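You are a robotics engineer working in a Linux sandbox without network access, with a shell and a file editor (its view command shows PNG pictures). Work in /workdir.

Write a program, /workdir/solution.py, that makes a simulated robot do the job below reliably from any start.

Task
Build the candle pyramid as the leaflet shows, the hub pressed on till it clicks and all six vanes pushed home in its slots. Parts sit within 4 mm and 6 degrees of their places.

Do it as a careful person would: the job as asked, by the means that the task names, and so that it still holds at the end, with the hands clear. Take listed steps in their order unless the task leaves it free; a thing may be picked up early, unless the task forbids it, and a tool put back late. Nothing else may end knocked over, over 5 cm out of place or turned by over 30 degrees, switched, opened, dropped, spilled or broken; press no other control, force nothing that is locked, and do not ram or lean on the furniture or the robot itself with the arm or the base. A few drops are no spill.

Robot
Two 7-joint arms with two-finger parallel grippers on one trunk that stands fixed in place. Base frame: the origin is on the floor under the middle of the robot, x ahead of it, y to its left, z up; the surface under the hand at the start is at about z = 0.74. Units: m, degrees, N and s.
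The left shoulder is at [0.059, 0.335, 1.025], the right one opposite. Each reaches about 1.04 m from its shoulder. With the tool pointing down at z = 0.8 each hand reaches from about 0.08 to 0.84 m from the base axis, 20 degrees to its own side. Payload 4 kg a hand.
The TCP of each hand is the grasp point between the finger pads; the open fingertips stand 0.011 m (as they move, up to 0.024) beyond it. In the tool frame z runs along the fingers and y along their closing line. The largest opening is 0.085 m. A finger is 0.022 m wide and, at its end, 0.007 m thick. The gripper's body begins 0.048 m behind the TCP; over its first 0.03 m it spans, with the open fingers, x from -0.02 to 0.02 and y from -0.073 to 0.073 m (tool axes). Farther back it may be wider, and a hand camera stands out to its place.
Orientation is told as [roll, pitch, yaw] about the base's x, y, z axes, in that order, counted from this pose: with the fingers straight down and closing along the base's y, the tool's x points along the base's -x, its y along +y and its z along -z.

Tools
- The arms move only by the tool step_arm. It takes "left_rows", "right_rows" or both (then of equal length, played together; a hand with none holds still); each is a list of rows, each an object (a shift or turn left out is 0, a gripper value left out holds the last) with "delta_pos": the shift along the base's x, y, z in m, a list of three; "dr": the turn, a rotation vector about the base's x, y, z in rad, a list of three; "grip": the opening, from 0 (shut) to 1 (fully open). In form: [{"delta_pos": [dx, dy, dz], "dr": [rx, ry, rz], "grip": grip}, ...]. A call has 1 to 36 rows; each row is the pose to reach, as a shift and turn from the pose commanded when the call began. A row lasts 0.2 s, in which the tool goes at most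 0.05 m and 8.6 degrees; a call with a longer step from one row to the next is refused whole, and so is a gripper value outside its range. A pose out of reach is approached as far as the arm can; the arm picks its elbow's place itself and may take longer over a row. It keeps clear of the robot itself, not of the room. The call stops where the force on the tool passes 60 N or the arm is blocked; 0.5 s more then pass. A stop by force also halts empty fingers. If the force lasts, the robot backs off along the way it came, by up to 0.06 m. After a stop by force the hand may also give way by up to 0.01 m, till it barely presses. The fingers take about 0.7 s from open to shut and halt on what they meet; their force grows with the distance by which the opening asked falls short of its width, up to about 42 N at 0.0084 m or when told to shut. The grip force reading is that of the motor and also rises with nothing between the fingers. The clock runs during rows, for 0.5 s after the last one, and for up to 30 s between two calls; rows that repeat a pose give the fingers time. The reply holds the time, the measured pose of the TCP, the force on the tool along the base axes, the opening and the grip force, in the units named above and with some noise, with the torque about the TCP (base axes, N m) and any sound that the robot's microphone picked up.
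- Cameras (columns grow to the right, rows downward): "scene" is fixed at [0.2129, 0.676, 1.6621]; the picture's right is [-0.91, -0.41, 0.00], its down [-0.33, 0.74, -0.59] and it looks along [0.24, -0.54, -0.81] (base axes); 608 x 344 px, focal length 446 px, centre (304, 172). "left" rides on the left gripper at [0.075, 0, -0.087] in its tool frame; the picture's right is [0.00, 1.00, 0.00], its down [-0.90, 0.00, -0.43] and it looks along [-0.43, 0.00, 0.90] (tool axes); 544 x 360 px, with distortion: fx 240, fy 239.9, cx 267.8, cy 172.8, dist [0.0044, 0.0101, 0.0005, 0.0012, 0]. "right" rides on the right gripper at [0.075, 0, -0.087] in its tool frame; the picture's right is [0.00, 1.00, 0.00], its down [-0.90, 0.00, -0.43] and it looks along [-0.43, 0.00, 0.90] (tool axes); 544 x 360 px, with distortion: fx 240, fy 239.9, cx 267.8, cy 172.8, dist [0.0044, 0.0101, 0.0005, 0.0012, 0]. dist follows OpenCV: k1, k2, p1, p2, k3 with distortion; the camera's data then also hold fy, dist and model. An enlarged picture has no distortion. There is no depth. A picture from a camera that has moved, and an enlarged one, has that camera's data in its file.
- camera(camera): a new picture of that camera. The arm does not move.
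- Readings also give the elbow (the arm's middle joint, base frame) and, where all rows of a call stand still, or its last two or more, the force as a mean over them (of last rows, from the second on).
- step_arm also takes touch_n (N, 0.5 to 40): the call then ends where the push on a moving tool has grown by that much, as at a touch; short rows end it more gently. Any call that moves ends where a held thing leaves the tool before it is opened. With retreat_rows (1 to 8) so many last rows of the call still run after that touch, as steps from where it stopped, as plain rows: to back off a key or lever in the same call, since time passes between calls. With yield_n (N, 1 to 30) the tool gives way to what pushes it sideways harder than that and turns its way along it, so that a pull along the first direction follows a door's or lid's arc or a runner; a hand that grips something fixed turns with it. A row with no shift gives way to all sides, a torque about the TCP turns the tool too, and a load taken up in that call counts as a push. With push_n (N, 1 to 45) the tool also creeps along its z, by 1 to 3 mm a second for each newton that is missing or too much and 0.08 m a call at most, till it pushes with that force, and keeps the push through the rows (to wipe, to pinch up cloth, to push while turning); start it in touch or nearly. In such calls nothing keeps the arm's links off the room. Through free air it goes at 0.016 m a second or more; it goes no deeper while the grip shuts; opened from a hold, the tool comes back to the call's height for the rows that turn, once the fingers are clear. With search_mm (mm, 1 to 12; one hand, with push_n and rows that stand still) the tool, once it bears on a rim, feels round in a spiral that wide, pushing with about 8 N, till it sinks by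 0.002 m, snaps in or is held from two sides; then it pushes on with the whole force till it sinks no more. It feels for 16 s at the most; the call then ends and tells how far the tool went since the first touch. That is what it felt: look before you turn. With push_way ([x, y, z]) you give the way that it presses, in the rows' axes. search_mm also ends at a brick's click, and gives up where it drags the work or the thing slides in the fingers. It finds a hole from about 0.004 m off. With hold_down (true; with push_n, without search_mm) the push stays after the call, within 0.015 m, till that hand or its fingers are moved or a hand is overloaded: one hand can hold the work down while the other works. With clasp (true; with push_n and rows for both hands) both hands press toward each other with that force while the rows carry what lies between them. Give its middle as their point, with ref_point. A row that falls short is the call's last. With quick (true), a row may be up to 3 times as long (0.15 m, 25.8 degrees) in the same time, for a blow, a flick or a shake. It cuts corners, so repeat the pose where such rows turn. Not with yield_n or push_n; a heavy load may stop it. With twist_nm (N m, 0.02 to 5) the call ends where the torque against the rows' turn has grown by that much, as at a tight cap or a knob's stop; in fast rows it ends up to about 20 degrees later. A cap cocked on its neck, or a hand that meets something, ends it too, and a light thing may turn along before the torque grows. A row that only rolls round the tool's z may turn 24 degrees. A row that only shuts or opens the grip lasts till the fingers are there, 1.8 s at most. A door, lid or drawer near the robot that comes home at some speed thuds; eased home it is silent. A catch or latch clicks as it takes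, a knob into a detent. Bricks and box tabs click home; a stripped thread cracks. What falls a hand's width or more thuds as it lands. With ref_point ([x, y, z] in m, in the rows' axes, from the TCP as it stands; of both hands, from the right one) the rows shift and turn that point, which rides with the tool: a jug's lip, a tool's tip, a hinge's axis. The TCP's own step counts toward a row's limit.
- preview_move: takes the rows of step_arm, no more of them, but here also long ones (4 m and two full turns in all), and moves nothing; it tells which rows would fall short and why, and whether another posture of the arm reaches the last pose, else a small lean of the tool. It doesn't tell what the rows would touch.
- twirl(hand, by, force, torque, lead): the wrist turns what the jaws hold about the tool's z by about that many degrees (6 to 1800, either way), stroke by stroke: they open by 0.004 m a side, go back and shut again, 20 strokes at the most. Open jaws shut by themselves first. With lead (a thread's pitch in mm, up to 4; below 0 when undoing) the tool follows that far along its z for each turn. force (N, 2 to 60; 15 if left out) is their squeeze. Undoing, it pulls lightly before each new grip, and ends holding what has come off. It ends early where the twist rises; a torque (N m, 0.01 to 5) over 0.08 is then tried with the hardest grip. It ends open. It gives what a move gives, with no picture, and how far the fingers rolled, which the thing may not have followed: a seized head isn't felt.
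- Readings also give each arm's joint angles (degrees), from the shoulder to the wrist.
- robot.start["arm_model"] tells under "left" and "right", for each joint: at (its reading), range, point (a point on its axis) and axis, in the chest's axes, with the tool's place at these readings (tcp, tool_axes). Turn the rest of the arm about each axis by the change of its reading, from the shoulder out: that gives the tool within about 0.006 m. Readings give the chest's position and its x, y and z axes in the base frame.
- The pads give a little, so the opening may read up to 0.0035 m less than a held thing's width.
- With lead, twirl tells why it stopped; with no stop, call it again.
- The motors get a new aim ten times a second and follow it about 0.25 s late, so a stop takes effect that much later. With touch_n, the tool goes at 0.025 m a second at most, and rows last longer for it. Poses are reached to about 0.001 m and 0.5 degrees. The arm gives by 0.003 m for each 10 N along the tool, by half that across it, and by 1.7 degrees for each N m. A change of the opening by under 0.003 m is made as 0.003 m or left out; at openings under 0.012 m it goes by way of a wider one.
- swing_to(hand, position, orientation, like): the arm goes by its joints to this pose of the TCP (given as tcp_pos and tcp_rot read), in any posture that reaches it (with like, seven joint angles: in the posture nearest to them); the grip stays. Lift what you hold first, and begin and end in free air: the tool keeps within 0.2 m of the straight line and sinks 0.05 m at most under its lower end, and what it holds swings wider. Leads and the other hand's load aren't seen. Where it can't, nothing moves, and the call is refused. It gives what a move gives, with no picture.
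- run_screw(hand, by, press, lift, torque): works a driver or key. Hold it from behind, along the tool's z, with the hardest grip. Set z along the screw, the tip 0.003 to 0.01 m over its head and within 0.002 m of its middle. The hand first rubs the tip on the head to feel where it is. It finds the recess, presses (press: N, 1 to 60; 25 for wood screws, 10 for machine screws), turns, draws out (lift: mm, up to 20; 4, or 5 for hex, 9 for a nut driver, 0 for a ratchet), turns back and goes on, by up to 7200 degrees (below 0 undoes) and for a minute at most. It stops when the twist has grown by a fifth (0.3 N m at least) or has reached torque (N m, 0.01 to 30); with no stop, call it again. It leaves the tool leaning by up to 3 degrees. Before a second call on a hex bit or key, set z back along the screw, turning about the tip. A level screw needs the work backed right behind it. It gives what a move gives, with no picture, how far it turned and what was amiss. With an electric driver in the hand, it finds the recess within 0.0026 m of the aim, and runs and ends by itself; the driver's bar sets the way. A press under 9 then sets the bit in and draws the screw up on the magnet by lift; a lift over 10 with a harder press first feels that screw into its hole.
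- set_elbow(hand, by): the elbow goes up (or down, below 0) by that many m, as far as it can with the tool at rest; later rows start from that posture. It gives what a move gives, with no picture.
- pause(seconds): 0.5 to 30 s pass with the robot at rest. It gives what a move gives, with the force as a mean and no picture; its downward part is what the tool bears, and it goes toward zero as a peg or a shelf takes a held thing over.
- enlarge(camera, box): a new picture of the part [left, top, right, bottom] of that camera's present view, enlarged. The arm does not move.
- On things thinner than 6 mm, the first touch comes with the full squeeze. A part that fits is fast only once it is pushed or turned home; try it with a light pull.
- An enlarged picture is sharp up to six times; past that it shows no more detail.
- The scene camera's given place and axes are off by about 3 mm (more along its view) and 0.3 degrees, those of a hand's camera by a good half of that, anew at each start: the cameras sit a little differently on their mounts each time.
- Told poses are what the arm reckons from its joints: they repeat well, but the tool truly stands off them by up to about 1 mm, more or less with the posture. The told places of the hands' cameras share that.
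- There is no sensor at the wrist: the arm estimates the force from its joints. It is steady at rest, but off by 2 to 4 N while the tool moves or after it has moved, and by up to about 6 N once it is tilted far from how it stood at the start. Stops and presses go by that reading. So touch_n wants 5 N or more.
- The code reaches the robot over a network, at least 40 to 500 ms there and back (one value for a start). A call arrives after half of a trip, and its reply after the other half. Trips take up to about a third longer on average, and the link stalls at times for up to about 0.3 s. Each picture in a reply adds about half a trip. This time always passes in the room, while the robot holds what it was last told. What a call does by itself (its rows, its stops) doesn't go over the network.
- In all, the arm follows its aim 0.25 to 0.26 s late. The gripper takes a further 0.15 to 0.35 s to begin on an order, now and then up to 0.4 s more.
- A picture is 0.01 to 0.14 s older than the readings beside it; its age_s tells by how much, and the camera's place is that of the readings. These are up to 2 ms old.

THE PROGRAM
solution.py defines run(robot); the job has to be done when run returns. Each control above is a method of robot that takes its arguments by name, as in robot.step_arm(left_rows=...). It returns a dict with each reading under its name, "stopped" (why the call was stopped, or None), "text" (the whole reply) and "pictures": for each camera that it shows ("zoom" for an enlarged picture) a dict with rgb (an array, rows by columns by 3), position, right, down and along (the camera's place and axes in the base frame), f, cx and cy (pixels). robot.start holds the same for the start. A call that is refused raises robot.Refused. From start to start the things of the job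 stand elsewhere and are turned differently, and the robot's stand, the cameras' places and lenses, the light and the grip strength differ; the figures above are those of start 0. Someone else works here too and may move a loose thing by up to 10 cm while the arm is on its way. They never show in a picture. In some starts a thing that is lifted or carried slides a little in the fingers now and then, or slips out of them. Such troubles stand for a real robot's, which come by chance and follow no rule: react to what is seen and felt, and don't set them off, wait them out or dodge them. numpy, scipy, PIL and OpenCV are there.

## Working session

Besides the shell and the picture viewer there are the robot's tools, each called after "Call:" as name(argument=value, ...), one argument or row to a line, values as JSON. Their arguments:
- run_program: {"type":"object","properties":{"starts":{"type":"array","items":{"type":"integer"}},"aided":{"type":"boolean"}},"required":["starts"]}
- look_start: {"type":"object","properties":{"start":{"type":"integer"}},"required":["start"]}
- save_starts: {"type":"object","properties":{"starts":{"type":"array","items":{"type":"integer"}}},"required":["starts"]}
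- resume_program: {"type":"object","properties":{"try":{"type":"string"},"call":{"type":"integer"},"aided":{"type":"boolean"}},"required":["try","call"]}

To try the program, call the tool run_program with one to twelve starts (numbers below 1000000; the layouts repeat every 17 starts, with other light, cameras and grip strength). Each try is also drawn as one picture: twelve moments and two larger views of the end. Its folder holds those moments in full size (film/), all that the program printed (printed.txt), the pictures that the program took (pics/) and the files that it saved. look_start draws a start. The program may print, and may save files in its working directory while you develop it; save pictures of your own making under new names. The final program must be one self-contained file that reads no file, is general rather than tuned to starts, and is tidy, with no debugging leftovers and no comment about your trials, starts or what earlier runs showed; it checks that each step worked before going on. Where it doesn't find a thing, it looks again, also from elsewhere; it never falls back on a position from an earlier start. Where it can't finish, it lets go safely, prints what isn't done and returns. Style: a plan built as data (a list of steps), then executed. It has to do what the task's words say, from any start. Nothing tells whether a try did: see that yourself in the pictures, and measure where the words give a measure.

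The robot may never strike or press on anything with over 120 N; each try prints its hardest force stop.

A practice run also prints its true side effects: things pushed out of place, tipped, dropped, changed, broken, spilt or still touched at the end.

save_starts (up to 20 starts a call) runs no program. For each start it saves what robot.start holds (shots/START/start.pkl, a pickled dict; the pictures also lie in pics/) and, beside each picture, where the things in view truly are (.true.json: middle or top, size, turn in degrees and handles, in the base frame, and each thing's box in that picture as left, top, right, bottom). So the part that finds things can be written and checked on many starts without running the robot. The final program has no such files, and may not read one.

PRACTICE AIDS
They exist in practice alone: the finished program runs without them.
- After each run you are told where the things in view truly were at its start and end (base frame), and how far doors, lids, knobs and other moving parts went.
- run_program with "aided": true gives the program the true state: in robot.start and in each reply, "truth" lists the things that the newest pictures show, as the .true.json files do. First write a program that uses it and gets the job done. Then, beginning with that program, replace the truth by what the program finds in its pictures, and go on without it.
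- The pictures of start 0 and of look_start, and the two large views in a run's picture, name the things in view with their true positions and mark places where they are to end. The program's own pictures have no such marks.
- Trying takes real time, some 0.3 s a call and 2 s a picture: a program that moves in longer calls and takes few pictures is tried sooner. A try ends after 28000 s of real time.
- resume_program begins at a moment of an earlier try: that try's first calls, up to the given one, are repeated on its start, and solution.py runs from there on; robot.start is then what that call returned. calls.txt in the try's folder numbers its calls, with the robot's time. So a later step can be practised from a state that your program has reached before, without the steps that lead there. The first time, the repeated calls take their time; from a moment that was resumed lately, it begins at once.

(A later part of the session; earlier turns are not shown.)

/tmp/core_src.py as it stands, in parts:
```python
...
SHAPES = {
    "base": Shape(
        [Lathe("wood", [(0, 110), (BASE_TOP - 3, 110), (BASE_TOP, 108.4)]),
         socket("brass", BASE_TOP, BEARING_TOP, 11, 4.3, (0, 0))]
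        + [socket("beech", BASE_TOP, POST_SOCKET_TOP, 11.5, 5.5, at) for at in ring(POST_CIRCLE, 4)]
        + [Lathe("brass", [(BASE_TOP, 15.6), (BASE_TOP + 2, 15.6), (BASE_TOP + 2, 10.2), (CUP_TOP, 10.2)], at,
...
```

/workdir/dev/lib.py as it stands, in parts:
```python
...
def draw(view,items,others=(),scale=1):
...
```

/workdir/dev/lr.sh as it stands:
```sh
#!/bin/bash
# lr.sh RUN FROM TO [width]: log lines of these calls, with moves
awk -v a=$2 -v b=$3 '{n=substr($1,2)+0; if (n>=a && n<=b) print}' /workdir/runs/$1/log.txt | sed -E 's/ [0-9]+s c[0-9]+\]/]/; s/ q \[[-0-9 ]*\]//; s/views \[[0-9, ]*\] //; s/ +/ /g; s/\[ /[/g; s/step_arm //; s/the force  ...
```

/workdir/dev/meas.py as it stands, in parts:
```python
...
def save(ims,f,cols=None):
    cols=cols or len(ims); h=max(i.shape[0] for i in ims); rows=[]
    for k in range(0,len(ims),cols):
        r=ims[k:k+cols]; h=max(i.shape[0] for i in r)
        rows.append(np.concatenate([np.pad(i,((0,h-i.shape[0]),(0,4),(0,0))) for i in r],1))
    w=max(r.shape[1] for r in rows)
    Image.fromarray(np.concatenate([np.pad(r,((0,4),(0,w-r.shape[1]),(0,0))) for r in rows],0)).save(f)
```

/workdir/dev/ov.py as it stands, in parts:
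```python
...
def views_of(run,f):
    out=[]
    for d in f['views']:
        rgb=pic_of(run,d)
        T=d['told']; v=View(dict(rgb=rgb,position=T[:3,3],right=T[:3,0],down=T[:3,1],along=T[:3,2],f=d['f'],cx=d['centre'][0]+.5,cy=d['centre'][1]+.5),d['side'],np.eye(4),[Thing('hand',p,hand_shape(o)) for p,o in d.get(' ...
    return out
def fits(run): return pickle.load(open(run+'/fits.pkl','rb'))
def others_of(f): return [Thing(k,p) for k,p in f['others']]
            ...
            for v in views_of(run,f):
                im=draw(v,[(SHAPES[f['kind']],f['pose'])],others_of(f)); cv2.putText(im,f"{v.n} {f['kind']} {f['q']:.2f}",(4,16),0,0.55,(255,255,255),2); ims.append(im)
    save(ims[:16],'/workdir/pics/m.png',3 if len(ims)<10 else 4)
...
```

View /workdir/pics/m.png

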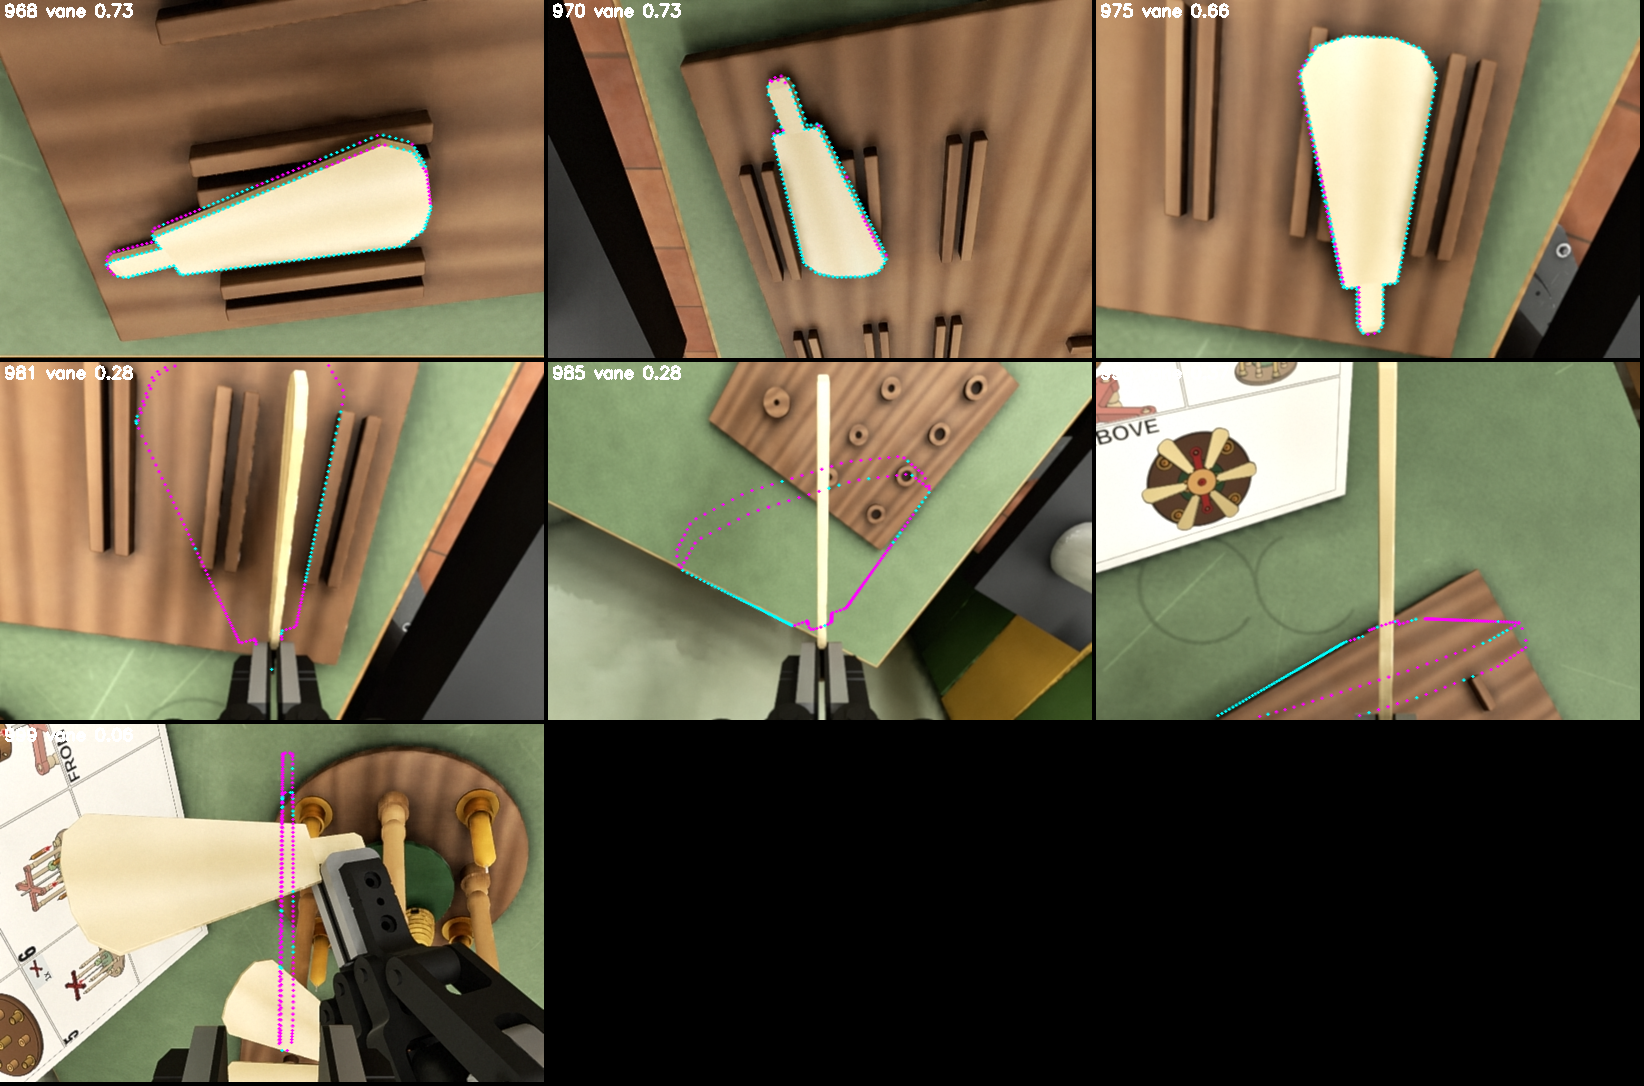

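```bash
cd /workdir && dev/lr.sh 040_start71 520 700 150 | grep -v "^\[[0-9]*\] \. \|press\|eased" | head -70; grep -n "stopped" runs/040_start75/log.txt | cut -c1-260 | grep -v "touch" | head
```

```text
[526] fit hub q 0.81 n 378 moved [0.77 -1.21 0.06] [0.51 0.12 1.37] -> [496.32 3.07 949.83] tilt 0.3@-96 yaw 132.9
[530] fit hub q 0.79 n 226 moved [-0.21 0.49 -0.07] [-0.17 0.1 0.59] -> [496.07 3.48 949.75] tilt 0.1@-57 yaw 133.5
[530] find_in_hand[49] vane q 0.37 n 244 moved [0.73 -1.21 6.37] [1.68 -1.22 -2.22] -> [447.72 -11.37 969.88] tilt 43.3@103 yaw -169.3
[533] fit hub q 0.79 n 216 moved [0.19 -0.32 0.05] [0.2 -0. 0.19] -> [496.26 3.24 949.8 ] tilt 0.3@-77 yaw 133.7
[533] find_in_hand[49] vane q 0.39 n 258 moved [-1.74 -15.08 14.69] [6.56 -25.98 -26.73] -> [439.42 -47.9 1001.53] tilt 44.9@104 yaw 164.8
[533] TROUBLE there is no free way for the vane | in go_to_seat < bring < slot_in < carry_out < work < run < run 
[536] RECOVER vane
[542] ===== STEP vane
[543] find_in_hand[49] vane q 0.74 n 53 moved [-2.91 -5.86 11.99] [22.32 -13.32 -0.69] -> [480.24 -421.97 1227.43] tilt 88.7@149 yaw -122.2
[548] TROUBLE the vane has to be grasped anew | in hand_over < carry_out < work < run < run < <module> < _run_c
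[548] RECOVER vane
[552] ===== STEP vane
[557] score vane 2.25
[557] search vane 16 [748.37 -517.81 742.56] tilt 2.0@48 yaw -42.0
[557] identify vane q 0.78 n 213 moved [-0.83 0.57 0.59] [1.59 -1.57 1.22] -> [746.78 -518.1 743.03] tilt 0.3@-158 yaw -40.8
[557] GRASP right vane [746.78 -518.1 743.03] tilt 0.3@-158 yaw -40.8 lean 12 vs axis 12 cost 3.5 room 18
[560] fit vane q 0.97 n 148 moved [0.85 -0.44 0.57] [-0.49 0.19 -0.09] -> [747.69 -518.47 743.44] tilt 0.4@103 yaw -40.9
[566] TROUBLE the fingers missed the vane | in grasp < _logged_grasp < pick_up < <genexpr> < fetch < carry_
[566] RECOVER vane
[569] ===== STEP vane
[574] score vane 2.44
[574] search vane 16 [745.38 -522.08 742.29] tilt 3.2@-148 yaw -42.0
[574] identify vane q 0.74 n 398 moved [-0.03 0.59 -0.22] [-1.71 2.78 1.52] -> [744.4 -522.56 742.98] tilt 0.1@-26 yaw -40.4
[574] GRASP right vane [744.4 -522.56 742.98] tilt 0.1@-26 yaw -40.4 lean 12 vs axis 12 cost 3.0 room 18
[577] fit vane q 0.97 n 143 moved [0.52 -0.4 0.3 ] [-0.36 -0.35 -0.04] -> [744.94 -522.94 742.8 ] tilt 0.4@129 yaw -40.5
[583] find_in_hand[1] vane q 0.96 n 109 moved [-0.18 -0.23 2.59] [-0.54 -0.14 0.11] -> [744.17 -523.4 776.06] tilt 1.1@121 yaw -40.5
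[586] find_in_hand[1] vane q 0.90 n 129 moved [-0.2 1.35 0.07] [-0.48 0.07 -0.39] -> [524.98 218. 970. ] tilt 58.3@-131 yaw 134.6
[586] GRASP left vane [524.98 218. 970. ] tilt 58.3@-131 yaw 134.6 lean 43 vs axis 90 cost 0.6 room 18
[589] fit vane q 0.81 n 125 moved [1.1 0.13 -0.33] [-0.61 -1.03 -0.21] -> [525.96 217.93 970.64] tilt 58.5@-132 yaw 134.4
[600] gauge_rotor[60] hub q 0.40 n 137 moved [0.07 -0.07 0.12] [-0.3 0.42 118.74] -> [495.62 5.05 949.92] tilt 0.4@109 yaw 72.3
[611] fit hub q 0.88 n 366 moved [0.66 0.98 -0.17] [0.09 0.5 0.66] -> [496.07 6.07 949.75] tilt 0.5@40 yaw 89.4
[611] TROUBLE there is no free way for the vane | in go_to_seat < bring < slot_in < carry_out < work < run < run 
[615] RECOVER vane
[619] ===== STEP vane
[622] gauge_rotor[60] hub q 0.53 n 108 moved [0.34 0.03 0.11] [-0.18 0.52 178.28] -> [495.55 5.13 949.83] tilt 0.3@113 yaw 87.7
[629] fit hub q 0.89 n 364 moved [0.67 1.27 -0.19] [-0.07 0.44 1.47] -> [496.03 6.38 949.64] tilt 0.5@43 yaw 89.1
[634] fit hub q 0.85 n 307 moved [-0.32 -0.14 -0.38] [-0.1 0.02 -0.51] -> [495.7 6.19 949.26] tilt 0.5@48 yaw 88.6
[634] find_in_hand[1] vane q 0.68 n 198 moved [-0.54 -0.29 0.21] [0.81 0.35 0.77] -> [497.11 57.45 960.73] tilt 134.5@179 yaw 89.8
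[640] fit hub q 0.80 n 352 moved [0.59 0.15 0.04] [0.03 0.07 -0.12] -> [496.27 6.36 949.29] tilt 0.6@41 yaw 88.5
[640] find_in_hand[1] vane q 0.72 n 222 moved [-0.18 -0.18 0.16] [-0.02 -0.15 -0.05] -> [496.21 39.61 961.21] tilt 135.0@179 yaw 88.4
[646] fit hub q 0.81 n 349 moved [-0.05 -0.02 -0.05] [0.01 -0.03 -0.13] -> [496.23 6.35 949.24] tilt 0.5@43 yaw 88.4
[646] find_in_hand[1] vane q 0.76 n 222 moved [-0.09 0.12 -0.07] [0.12 0.22 -0.03] -> [496.92 39.69 961. ] tilt 134.1@179 yaw 88.4
[646] TRY 0.26771798493629684 [20.28 -0.02 0.48]
[653] fit hub q 0.82 n 357 moved [-0.66 -0.31 0.08] [0.14 -0.23 -1.1 ] -> [495.67 6.1 949.32] tilt 0.3@53 yaw 87.3
[653] fit vane q 0.31 n 218 moved [0.44 0.03 -2.01] [-2.65 1.1 -0.16] -> [496.64 19.23 962.07] tilt 133.8@180 yaw 87.1
[653] fit vane q 0.49 n 250 moved [-0.67 4.62 -1.08] [-1.03 0.54 1.71] -> [497.54 29.71 961.44] tilt 134.3@-180 yaw 89.0
[653] fit vane q 0.78 n 214 moved [-0.22 2.75 -0.71] [-0.51 0.34 0.87] -> [497.49 33.83 961.3 ] tilt 134.5@179 yaw 88.1
[653] fit vane q 0.69 n 228 moved [-0.59 -2.31 -0.95] [-1.08 -0.07 1.13] -> [497.64 34.77 961.55] tilt 134.9@180 yaw 88.4
[653] vane rel [14.74 0.47 -0.18] [0.31 -0.99 -0.24] 0.78 yaw 87.3
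[660] fit hub q 0.79 n 388 moved [0.03 0.03 -0.26] [0.04 -0.1 -0.55] -> [495.74 6.14 949.06] tilt 0.2@68 yaw 86.7
[660] fit vane q 0.50 n 235 moved [-0.25 4.5 -0.38] [-0.34 0.37 0.42] -> [496.65 23.64 961.27] tilt 134.6@178 yaw 87.1
[660] fit vane q 0.79 n 207 moved [-0.06 1.81 -0.39] [-0.18 0.16 0.09] -> [496.87 26.95 961.08] tilt 134.8@177 yaw 86.8
[660] fit vane q 0.71 n 221 moved [-0.43 -3.53 -0.54] [-0.75 -0.24 0.4 ] -> [497.14 27.59 961.43] tilt 135.2@178 yaw 87.1
[660] fit vane q 0.35 n 217 moved [-0.81 -1.75 -0.56] [-0.47 -0.05 0.85] -> [497.51 35.34 961.14] tilt 135.0@178 yaw 87.6
[660] vane rel [7.8 0.09 0.2 ] [0.15 -0.2 0.07] 0.79 yaw 86.7
[674] fit hub q 0.82 n 340 moved [0.1 0.25 0.34] [-0.33 0.11 1.56] -> [495.8 6.24 949.4 ] tilt 0.5@71 yaw 88.3
[674] fit vane q 0.67 n 375 moved [0.95 2.32 0.34] [0.53 -0.28 -0.93] -> [496.31 21.7 961.42] tilt 135.1@177 yaw 87.3
[674] fit vane q 0.67 n 376 moved [0.78 -3.14 0.28] [0.49 -0.28 -0.91] -> [496.34 22.24 961.35] tilt 135.1@177 yaw 87.4
[674] fit vane q 0.40 n 319 moved [-0.02 -0.9 0.87] [0.54 0.33 -0.75] -> [495.87 30.46 961.85] tilt 134.5@178 yaw 87.5
[674] fit vane q 0.33 n 307 moved [-0.42 -0.58 1.61] [1.63 -0.36 0.15] -> [496.49 36.77 961.5 ] tilt 135.1@177 yaw 88.4
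[674] vane rel [2.35 -0.08 0.27] [-0.25 0.38 -0.38] 0.67 yaw 87.3
[679] ===== STEP vane
[682] GRASP right vane [348.32 -172.64 762.77] tilt 90.0@157 yaw -113.1 lean 4 vs axis 90 cost 3.3 room 18
[685] fit vane q 0.88 n 117 moved [-0.61 -0.05 -0.6 ] [0.25 0.32 0.06] -> [347.61 -172.63 762.27] tilt 89.6@157 yaw -112.9
[693] gauge_rotor[60] hub q 0.48 n 239 moved [-0.09 0.14 0.07] [0.29 0.71 179.4 ] -> [495.81 4.28 949.59] tilt 0.5@68 yaw 87.1
783:[522 852s c63] . step_arm left 2   [0.4922, -0.0466, 0.9964] [0.9, -12.6, -15.8] F [0.2, -0.3, 1.7] w 0.0181 q [ 35  32 -17  75  18  65 141] stopped in row 2 (right hand): the arm was blocked (hand on something outside); the comman
784:[522 852s c63] . step_arm right 2   [0.4762, -0.1854, 0.9688] [-45.1, 5.9, -110.1] F [-1.4, 0.8, 0.1] w 0.0 q [-12  56 -41  59   0 106  49] stopped in row 2 (right hand): the arm was blocked (hand on something outside); the comman
838:[543 875s c63] . step_arm left 2   [0.4923, -0.0467, 0.9963] [0.9, -12.9, -16.0] F [1.4, -0.6, 0.7] w 0.0181 q [ 35  32 -17  76  18  64 141] stopped in row 2 (right hand): the arm was blocked; the commanded pose is now the measured
839:[543 875s c63] . step_arm right 2   [0.4796, -0.1869, 0.9654] [-45.3, 10.9, -110.7] F [-2.4, 2.1, 0.8] w 0.0 q [-15  57 -44  62   0 102  51] stopped in row 2 (right hand): the arm was blocked; the commanded pose is now the measured
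890:[563 897s c64] . step_arm left 2   [0.4927, -0.0466, 0.9965] [0.5, -13.5, -16.0] F [0.2, -0.8, 1.1] w 0.0181 q [ 34  31 -18  77  19  63 140] stopped in row 2 (right hand): the arm was blocked; the commanded pose is now the measured
891:[563 897s c64] . step_arm right 2   [0.4791, -0.1865, 0.9653] [-46.1, 13.4, -113.9] F [-2.4, 0.2, -0.4] w 0.0 q [-19  56 -46  64  -2  99  51] stopped in row 2 (right hand): the arm was blocked; the commanded pose is now the measured
1108:[666 1028s c72] . step_arm left 2   [0.4948, -0.0457, 0.9968] [1.4, -13.5, -70.2] F [2.3, 0.2, 1.5] w 0.0181 q [  52   31   25   78  -22   63 -134] stopped in row 2 (right hand): the arm was blocked; the commanded pose is now the measured
1109:[666 1028s c72] . step_arm right 2   [0.3715, -0.1024, 0.9721] [-46.3, 8.3, -167.7] F [-1.6, 1.1, 3.1] w 0.0 q [-39  27 -52 121 -39  44  36] stopped in row 2 (right hand): the arm was blocked; the commanded pose is now the measured
1296:[767 1156s c82] . step_arm left 2   [0.4975, -0.0403, 0.9966] [2.5, -11.9, -9.9] F [0.5, -2.8, 1.3] w 0.0185 q [ 36  33 -16  73  20  68 134] stopped in row 2 (right hand): the force on the tool passed its limit at 60 N (the reading
1297:[767 1156s c82] . step_arm right 2   [0.488, -0.187, 0.974] [-44.4, 1.9, -103.9] F [-1.8, 0.3, -1.0] w 0.0 q [ -6  58 -38  50   4 114  50] stopped in row 2 (right hand): the force on the tool passed its limit at 60 N (the reading
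```

```bash
cd /workdir && dev/lr.sh 040_start71 660 679 190 | grep -v "fit \|press" | head -30; cat dev/st.py; sed -n 1,40p dev/rt.py; cd dev && python3 ov.py 040_start71 530 533 543 2>&1 | tail -3
```

```text
[660] vane rel [7.8 0.09 0.2 ] [0.15 -0.2 0.07] 0.79 yaw 86.7
[661] . left 2 [0.4901 0.1141 0.9729] [-52.9 27.3 56.3] F [-0.3 1.7 1.7] w 0.0032 
[661] . right 2 [0.4967 0.0052 0.9964] [-0.1 0.5 179.3] F [0.3 -2.2 12.1] w 0.0176 
[662] . left 2 [0.4903 0.1135 0.9726] [-53.2 27.5 56.4] F [-0.9 6.9 3.0] w 0.0032 
[662] . right 2 [0.4973 0.0045 0.9965] [0.2 0.5 179.2] F [-0.2 -5.3 12.7] w 0.0176 
[663] . left 2 [0.4908 0.1132 0.9723] [-52.9 27.4 56.6] F [-1.3 11.2 3.2] w 0.0032 
[663] . right 2 [0.4975 0.0045 0.9964] [0.4 0.6 179.0] F [-0.1 -9.6 13.2] w 0.0176 
[664] . left 2 [0.4912 0.1134 0.9721] [-53.0 27.1 56.6] F [-0.5 14.3 1.1] w 0.0032 
[664] . right 2 [0.4972 0.0052 0.9964] [0.3 0.8 179.1] F [-0.7 -13.6 13.7] w 0.0176 
[665] . left 2 [0.4911 0.1132 0.9721] [-53.0 26.7 56.5] F [-0.4 16.8 1.7] w 0.0032 
[665] . right 2 [0.4973 0.0055 0.9962] [0.2 0.4 179.4] F [-1.0 -17.0 14.4] w 0.0176 
[666] . left 2 [0.491 0.1112 0.9714] [-52.7 27.2 56.4] F [0.0 17.9 -0.3] w 0.0032 
[666] . right 2 [0.4971 0.0069 0.9958] [0.4 0.4 179.5] F [-1.4 -18.3 14.9] w 0.0176 
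[667] . left 2 [0.4896 0.107 0.9721] [-53.2 27.5 55.6] F [1.3 17.3 0.1] w 0.0032 
[667] . right 2 [0.4966 0.0085 0.9952] [0.0 0.6 179.2] F [-1.4 -17.2 12.3] w 0.0176 
[668] . left 2 [0.4894 0.1055 0.9726] [-52.9 27.4 56.1] F [0.3 18.3 3.5] w 0.0028 
[668] . right 2 [0.4971 0.0073 0.9954] [-0.1 0.6 179.3] F [-1.6 -16.2 11.9] w 0.0176 
[669] . left 2 [0.489 0.1045 0.9726] [-53.2 27.3 56.1] F [-0.2 18.7 6.0] w 0.0028 
[669] . right 2 [0.4968 0.0069 0.9953] [-0.1 0.7 179.2] F [-0.8 -15.7 12.0] w 0.0176 
[670] . left 5 [0.4886 0.1038 0.9727] [-53.3 27.0 56.0] F [-0.7 1.6 2.7] w 0.0032 
[670] . right 5 [0.4965 0.0062 0.9949] [-0.2 0.7 179.2] F [0.9 1.2 11.1] w 0.0176 
[670] eased [-1.1 2. 1.9] [0.9 1.2 11.1] [-0.2 -0.1 -3.9]
[671] . left 1 0.15294117647058825 [0.4883 0.1038 0.9717] [-53.3 27.5 56.5] F [0.3 1.0 0.6] w 0.0128 
[672] . left 6 [0.4923 0.1692 0.9719] [-53.3 27.6 56.5] F [-0.1 -0.8 2.7] w 0.0128 
[674] vane rel [2.35 -0.08 0.27] [-0.25 0.38 -0.38] 0.67 yaw 87.3
[675] . left 1 0.0 [0.4921 0.1689 0.9723] [-53.4 27.5 56.5] F [-0.1 -0.9 2.5] w 0.0 
[676] . right 4 [0.4963 0.0058 0.9949] [-0.2 0.5 179.3] F [1.7 1.6 2.3] w 0.0176 
[677] . right 4 [0.4959 0.006 0.9949] [0.0 0.3 179.3] F [1.7 1.5 -0.9] w 0.0176 
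[678] . right 1 0.3247058823529411 [0.4952 0.0051 0.9938] [0.4 0.0 179.3] F [0.8 0.6 -2.6] w 0.0276 
[679] . right 6 [0.4956 0.0055 1.0641] [0.4 0.0 179.3] F [1.0 2.8 -2.9] w 0.0276 
"""helpers: load a saved state into a Builder without a robot; top view drawing"""
import sys,glob,os,pickle
_src=''.join(open(f).read() for f in sorted(glob.glob('/workdir/src/s*.py')))+"\nRESUME=None\nSTOP_AT=None\nSKIP=True\n"+open('/workdir/dev/wrap.py').read()
open('/tmp/st_src.py','w').write(_src); exec(compile(_src,'/tmp/st_src.py','exec'))
from meas import save
VERB=[0]
def note(*a):
    if VERB[0]: print(*a)
class _R:
    class Refused(Exception): pass
def state(run,n=None,pat=None):
    d='/workdir/runs/'+run
    if pat:
        import re
        l=[l for l in open(d+'/log.txt') if pat in l][0]; n=min(k for k in (int(f.split('_')[-1][:-4]) for f in glob.glob(d+'/state_*.pkl')) if k>=int(re.match(r'\[(\d+)',l)[1]))
    st=pickle.load(open(f'{d}/state_{n}.pkl','rb')); r=_R(); r.start=st['start']; b=Builder(r); _restore(b,st); return b
PAL=dict(wood=(120,80,50),brass=(200,170,60),beech=(220,180,120),fir=(30,110,70),steel=(200,200,210),leaf=(70,170,40),bark=(80,40,20),straw=(230,200,90),wax=(250,210,60),red=(200,40,40),maple=(240,210,170),veneer=(250,240,210),paper=(250,250,250))
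def top(b,spheres=None,box=(0.15,0.95,-0.72,0.72),res=0.002,label=''):
    im=np.full((int((box[1]-box[0])/res),int((box[3]-box[2])/res),3),(125,145,105),np.uint8)
    px=lambda p:np.c_[(box[3]-p[:,1])/res,(box[1]-p[:,0])/res]
    S=[(carry(t.pose,s.corners),s.colour) for t in b.things for s in t.shape.solids]
    for c,col in sorted(S,key=lambda x:x[0][:,2].max()): cv2.fillConvexPoly(im,cv2.convexHull(np.rint(px(c)).astype(np.int32)),PAL.get(col,(0,0,0)))
    if spheres is not None:
        for s in spheres: cv2.circle(im,tuple(np.rint(px(s[None])[0]).astype(int)),int(s[3]/res),(0,0,255),1)
    cv2.putText(im,label,(4,16),0,0.55,(0,0,0),2); return im
"""explain(arm,start,joints,goal,outline,things,other): why no route"""
from st import *
import inspect as _i, textwrap
_s=textwrap.dedent(_i.getsource(find_route)).replace('def find_route','def explain')
_s=_s.replace("            if (gap < needed).any() or","            if (gap < needed).any(): k=np.argmax(needed-gap); R['gap@%s'%('start' if k<len(gap)/3 else 'end' if k>2*len(gap)/3 else 'mid')]+=1\n            if (gap < needed).any() or")
_s=_s.replace("                failures += 1","                failures += 1; R[whynot(arm,joints,poses) if not followed else 'links' if gaps(followed[1], things).min()<=0.005 else 'other']+=1")
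_s=_s.replace("    room, other = clearance","    R=collections.Counter()\n    room, other = clearance").replace("    return None","    return dict(R),'ends',ends.round(4)").replace("            return best","            return 'OK',np.degrees(best.joints).round(),round(best.cost,2)")
exec(_s)
def whynot(arm,joints,poses):
    for k,p in enumerate(poses):
        f=arm.follow(joints,[p])
        if not f:
            m=np.minimum(joints-arm.limits[:,0],arm.limits[:,1]-joints); return 'q%d@%s'%(m.argmin()+1 if m.min()<0.35 else 0,'start' if k<len(poses)/3 else 'end' if k>2*len(poses)/3 else 'mid')
        joints=f[0]
    return 'q?'
```

View /workdir/pics/m.png

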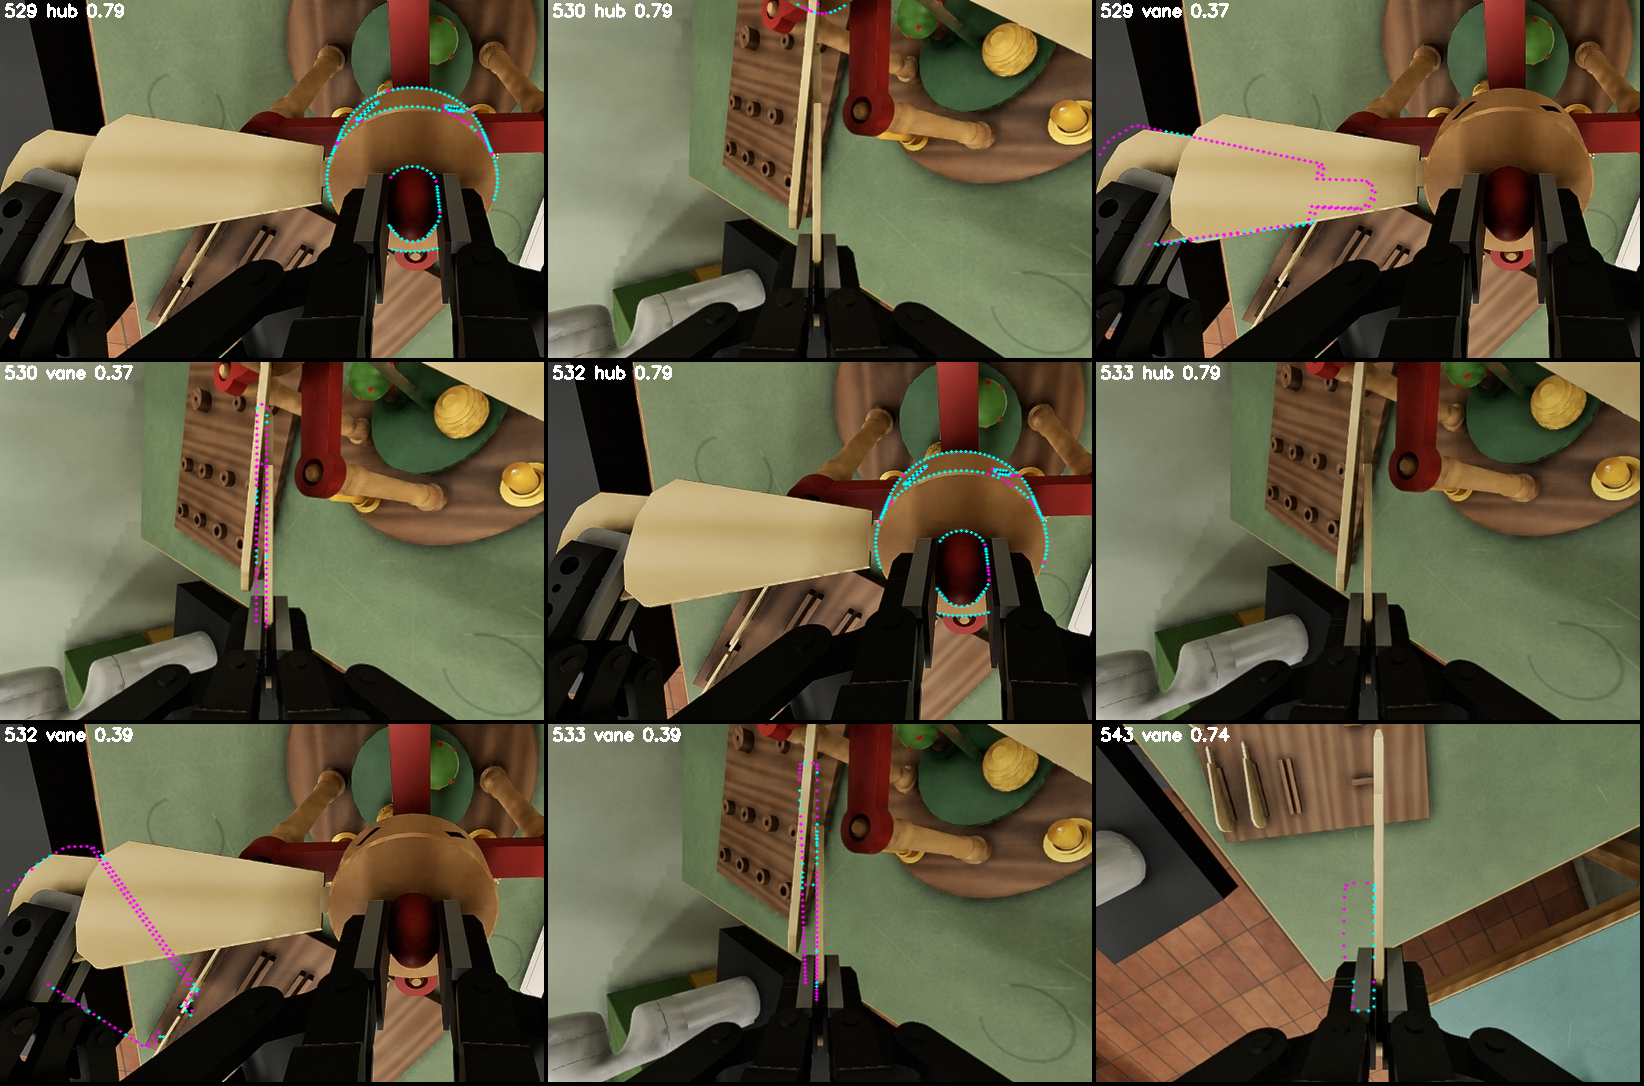

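```bash
cd /workdir && dev/lr.sh 040_start71 495 530 150 | grep -v "press" | tail -42; grep -n "gauge_rotor" runs/040_start71/log.txt | cut -c1-150
```

```text
[495] . left 4 [0.4975 0.0027 0.9957] [0.8 -1.6 -68.5] F [-1.8 -0.8 16.0] w 0.0176 
[496] . right 3 [0.3666 -0.0753 0.9875] [-45.7 -0.5 -157.9] F [1.4 1.2 -1.9] w 0.0 
[498] fit hub q 0.81 n 252 moved [1.83 -1.6 0.21] [0.41 0.37 -2.01] -> [497.04 2.01 949.93] tilt 0.9@-59 yaw 86.1
[498] fit vane q 0.67 n 257 moved [0.12 -0.09 4.47] [-2.5 5.57 0.49] -> [485.09 -3.67 961.03] tilt 44.2@110 yaw -153.4
[498] fit vane q 0.39 n 341 moved [3.99 2.31 5.44] [-1.32 6.56 0.16] -> [483.64 -4.12 961.66] tilt 42.8@109 yaw -153.7
[498] fit vane q 0.34 n 278 moved [2.84 -0.01 6.12] [-3.49 5.03 0.75] -> [476.95 -8.69 962.74] tilt 45.3@111 yaw -153.2
[498] fit vane q 0.33 n 281 moved [-0.53 1.58 4.02] [-3.07 3.17 -1.15] -> [469.1 -11.27 962.39] tilt 45.7@111 yaw -155.1
[498] vane rel [0.24 -1.17 -0.56] [-0.23 -4.4 4.25] 0.67 yaw 86.6
[499] . left 4 [0.497 0.0026 0.9956] [0.7 -1.5 -68.4] F [-0.8 -2.1 5.7] w 0.0176 
[500] . left 4 [0.4965 0.0031 0.9956] [0.7 -1.4 -68.4] F [-0.9 -2.1 2.9] w 0.0176 
[501] . left 1 0.3247058823529411 [0.4969 0.0039 0.9945] [0.3 -1.0 -68.4] F [-1.7 -1.9 1.6] w 0.0276 
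[502] . left 6 [0.4963 0.0052 1.064] [0.4 -1.0 -68.4] F [0.5 0.4 -0.5] w 0.0276 
[502] ===== STEP vane
[503] . left 21 [0.4548 0.4517 1.1709] [0.2 0.1 127.6] F [-0.7 -0.7 -3.2] w 0.0276 
[504] . left 2 [0.4537 0.4713 1.1764] [0.3 -0.1 120.4] F [1.1 0.1 0.2] w 0.0276 
[504] GRASP right vane [391.57 -191.05 762.76] tilt 90.0@157 yaw -113.1 lean 6 vs axis 90 cost 2.5 room 18
[505] . right 1 0.24705882352941172 [0.3669 -0.0753 0.9873] [-45.7 -0.5 -157.8] F [1.4 1.1 -2.2] w 0.0208 
[506] . right 12 [0.3565 -0.2739 0.8666] [-0.1 6.2 -113.0] F [1.5 1.4 -2.8] w 0.0208 
[507] fit vane q 0.69 n 119 moved [-0.43 0.03 -0.72] [-0.13 -0.58 0.44] -> [390.86 -190.88 762.14] tilt 90.6@157 yaw -112.7
[508] . right 3 [0.3559 -0.2712 0.8382] [0.6 6.1 -112.6] F [0.9 1.5 -0.7] w 0.0208 
[509] . right 4 {'touch_n': 10} [0.3593 -0.2673 0.796] [0.6 6.6 -112.6] F [0.5 1.9 -1.2] w 0.0208 
[510] . right 1 0.0 [0.3593 -0.2673 0.7961] [0.6 6.6 -112.6] F [0.5 1.6 -1.3] w 0.0032 
[511] . right 6 [0.3595 -0.2677 0.8318] [0.6 6.6 -112.6] F [0.7 1.3 -3.0] w 0.0032 
[512] . left 1 0.4235294117647059 [0.4537 0.4711 1.1764] [0.3 -0.2 120.5] F [1.4 0.1 0.3] w 0.0364 
[513] . left 21 [0.4967 0.0021 1.0581] [-0.2 0.5 -78.5] F [0.3 -0.3 -0.7] w 0.0364 
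[514] . left 1 [0.4972 0.0025 1.0596] [-0.2 -0.4 -78.6] F [0.7 -0.1 -0.9] w 0.0364 
[515] gauge_rotor[60] hub q 0.36 n 86 moved [0.08 -0.33 0.13] [0.08 -0.36 -122.03] -> [495.6 4.06 949.77] tilt 0.3@124 yaw 144.6
[516] . left 4 [0.4951 0.0039 1.0272] [0.1 0.1 -78.6] F [0.0 0.7 0.8] w 0.0364 
[517] . left 3 {'touch_n': 8} [0.4955 0.0037 0.9984] [0.0 0.1 -78.1] F [0.1 -1.5 1.1] w 0.0364 
[518] . left 3 [0.4958 0.0035 0.9991] [0.1 0.0 -65.3] F [1.2 -1.1 -0.6] w 0.0364 
[519] . left 1 0.17647058823529413 [0.4958 0.0035 0.999] [0.1 0.0 -65.3] F [1.2 -1.1 -0.5] w 0.0176 
[520] . left 3 [0.4959 0.0036 0.999] [0.0 0.1 -78.0] F [1.2 -0.4 2.3] w 0.0176 
[521] . left 1 0.3294117647058824 [0.496 0.0039 0.9975] [0.0 0.1 -78.0] F [1.9 -0.8 1.1] w 0.0276 
[522] . left 1 [0.495 0.0043 0.9991] [0.0 0.0 -78.0] F [1.1 -0.7 0.5] w 0.028 
[523] . left 1 0.0 [0.495 0.0043 0.999] [0.0 0.0 -78.0] F [1.0 -0.9 0.5] w 0.0176 
[524] . left 4 [0.4962 0.0035 0.9987] [0.3 -0.3 -78.0] F [0.5 -1.1 12.0] w 0.0176 
[525] . left 4 [0.4967 0.0032 0.9986] [0.5 -0.5 -78.0] F [0.3 0.2 15.7] w 0.0176 
[526] fit hub q 0.81 n 378 moved [0.77 -1.21 0.06] [0.51 0.12 1.37] -> [496.32 3.07 949.83] tilt 0.3@-96 yaw 132.9
[527] . right 21 [0.3588 -0.0785 1.0093] [-46.2 10.8 -178.7] F [2.3 -0.2 -2.5] w 0.0032 
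[528] . right 5 [0.3645 -0.0414 0.9755] [-46.5 11.5 -178.6] F [0.7 -1.9 -2.8] w 0.0032 
[530] fit hub q 0.79 n 226 moved [-0.21 0.49 -0.07] [-0.17 0.1 0.59] -> [496.07 3.48 949.75] tilt 0.1@-57 yaw 133.5
[530] find_in_hand[49] vane q 0.37 n 244 moved [0.73 -1.21 6.37] [1.68 -1.22 -2.22] -> [447.72 -11.37 969.88] tilt 43.3@103 yaw -169.3
457:[358 648s c58] gauge_rotor[10] hub q 0.67 n 89 views [358] moved [-0.07  0.03  0.06] [ 0.1   0.15 29.76] -> [495.58   4.99 949.7 ] tilt 0.2@-11 ya
602:[431 735s c61] gauge_rotor[60] hub q 0.72 n 90 views [431] moved [-0.47 -0.35  0.17] [  -0.35   -1.   -179.17] -> [495.37   4.06 949.8 ] tilt 0.6@
759:[515 837s c67] gauge_rotor[60] hub q 0.36 n 86 views [515] moved [ 0.08 -0.33  0.13] [   0.08   -0.36 -122.03] -> [495.6    4.06 949.77] tilt 0.3@
858:[600 1018s c90] gauge_rotor[60] hub q 0.40 n 137 views [600] moved [ 0.07 -0.07  0.12] [ -0.3    0.42 118.74] -> [495.62   5.05 949.92] tilt 0.4@1
883:[622 1057s c97] gauge_rotor[60] hub q 0.53 n 108 views [622] moved [0.34 0.03 0.11] [ -0.18   0.52 178.28] -> [495.55   5.13 949.83] tilt 0.3@113 
1012:[693 1158s c110] gauge_rotor[60] hub q 0.48 n 239 views [693] moved [-0.09  0.14  0.07] [  0.29   0.71 179.4 ] -> [495.81   4.28 949.59] tilt 0.5
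1274:[817 1297s c117] gauge_rotor[60] hub q 0.59 n 238 views [817] moved [0.26 0.27 0.09] [  0.87   1.07 179.96] -> [496.56   4.41 949.82] tilt 0.9@50
1426:[901 1412s c125] gauge_rotor[60] hub q 0.53 n 390 views [901] moved [0.09 0.43 0.06] [ -0.28  -0.04 -60.08] -> [496.24   6.08 949.74] tilt 0.3@49
1629:[1000 1517s c128] gauge_rotor[10] hub q 0.58 n 496 views [1000] moved [0.21 0.05 0.13] [ 0.23  0.01 30.02] -> [497.08   4.46 949.68] tilt 0.3@-85
1639:[1010 1530s c129] gauge_rotor[10] hub q 0.54 n 464 views [1010] moved [0.16 0.14 0.11] [ 0.09  0.23 30.13] -> [496.58   4.09 949.63] tilt 0.2@-3 
```

```bash
cd /workdir && grep -n "gauge_rotor\|_burst\|\[%d\]" dev/wrap.py | head; cat > dev/gr.py <<'EOF'
from ov import *
run='/workdir/runs/'+sys.argv[1]; ims=[]
for c in sys.argv[2:]:
    F=[f for f in fits(run) if str(f['call'])==c]
    print(c,len(F),[ (f['kind'],round(f['q'],2)) for f in F][:5])
    f=F[-1]
    for v in views_of(run,f):
        im=draw(v,[(SHAPES[f['kind']],f['pose'])],others_of(f)); cv2.putText(im,f"{v.n} {f['kind']} {f['q']:.2f}",(4,16),0,0.55,(255,255,255),2); ims.append(im)
save(ims,'/workdir/pics/m.png',3)
EOF
cd dev && python3 gr.py 040_start71 515 600 622 693 817 901
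```

```text
94:            if name == 'gauge_rotor' and many: many = many[1:] or many
98:for _n in ('find_in_hand', 'gauge_rotor'): _wrapmany(_n)
515 1 [('hub', 0.36)]
600 1 [('hub', 0.4)]
622 1 [('hub', 0.53)]
693 1 [('hub', 0.48)]
817 1 [('hub', 0.59)]
901 1 [('hub', 0.53)]
```

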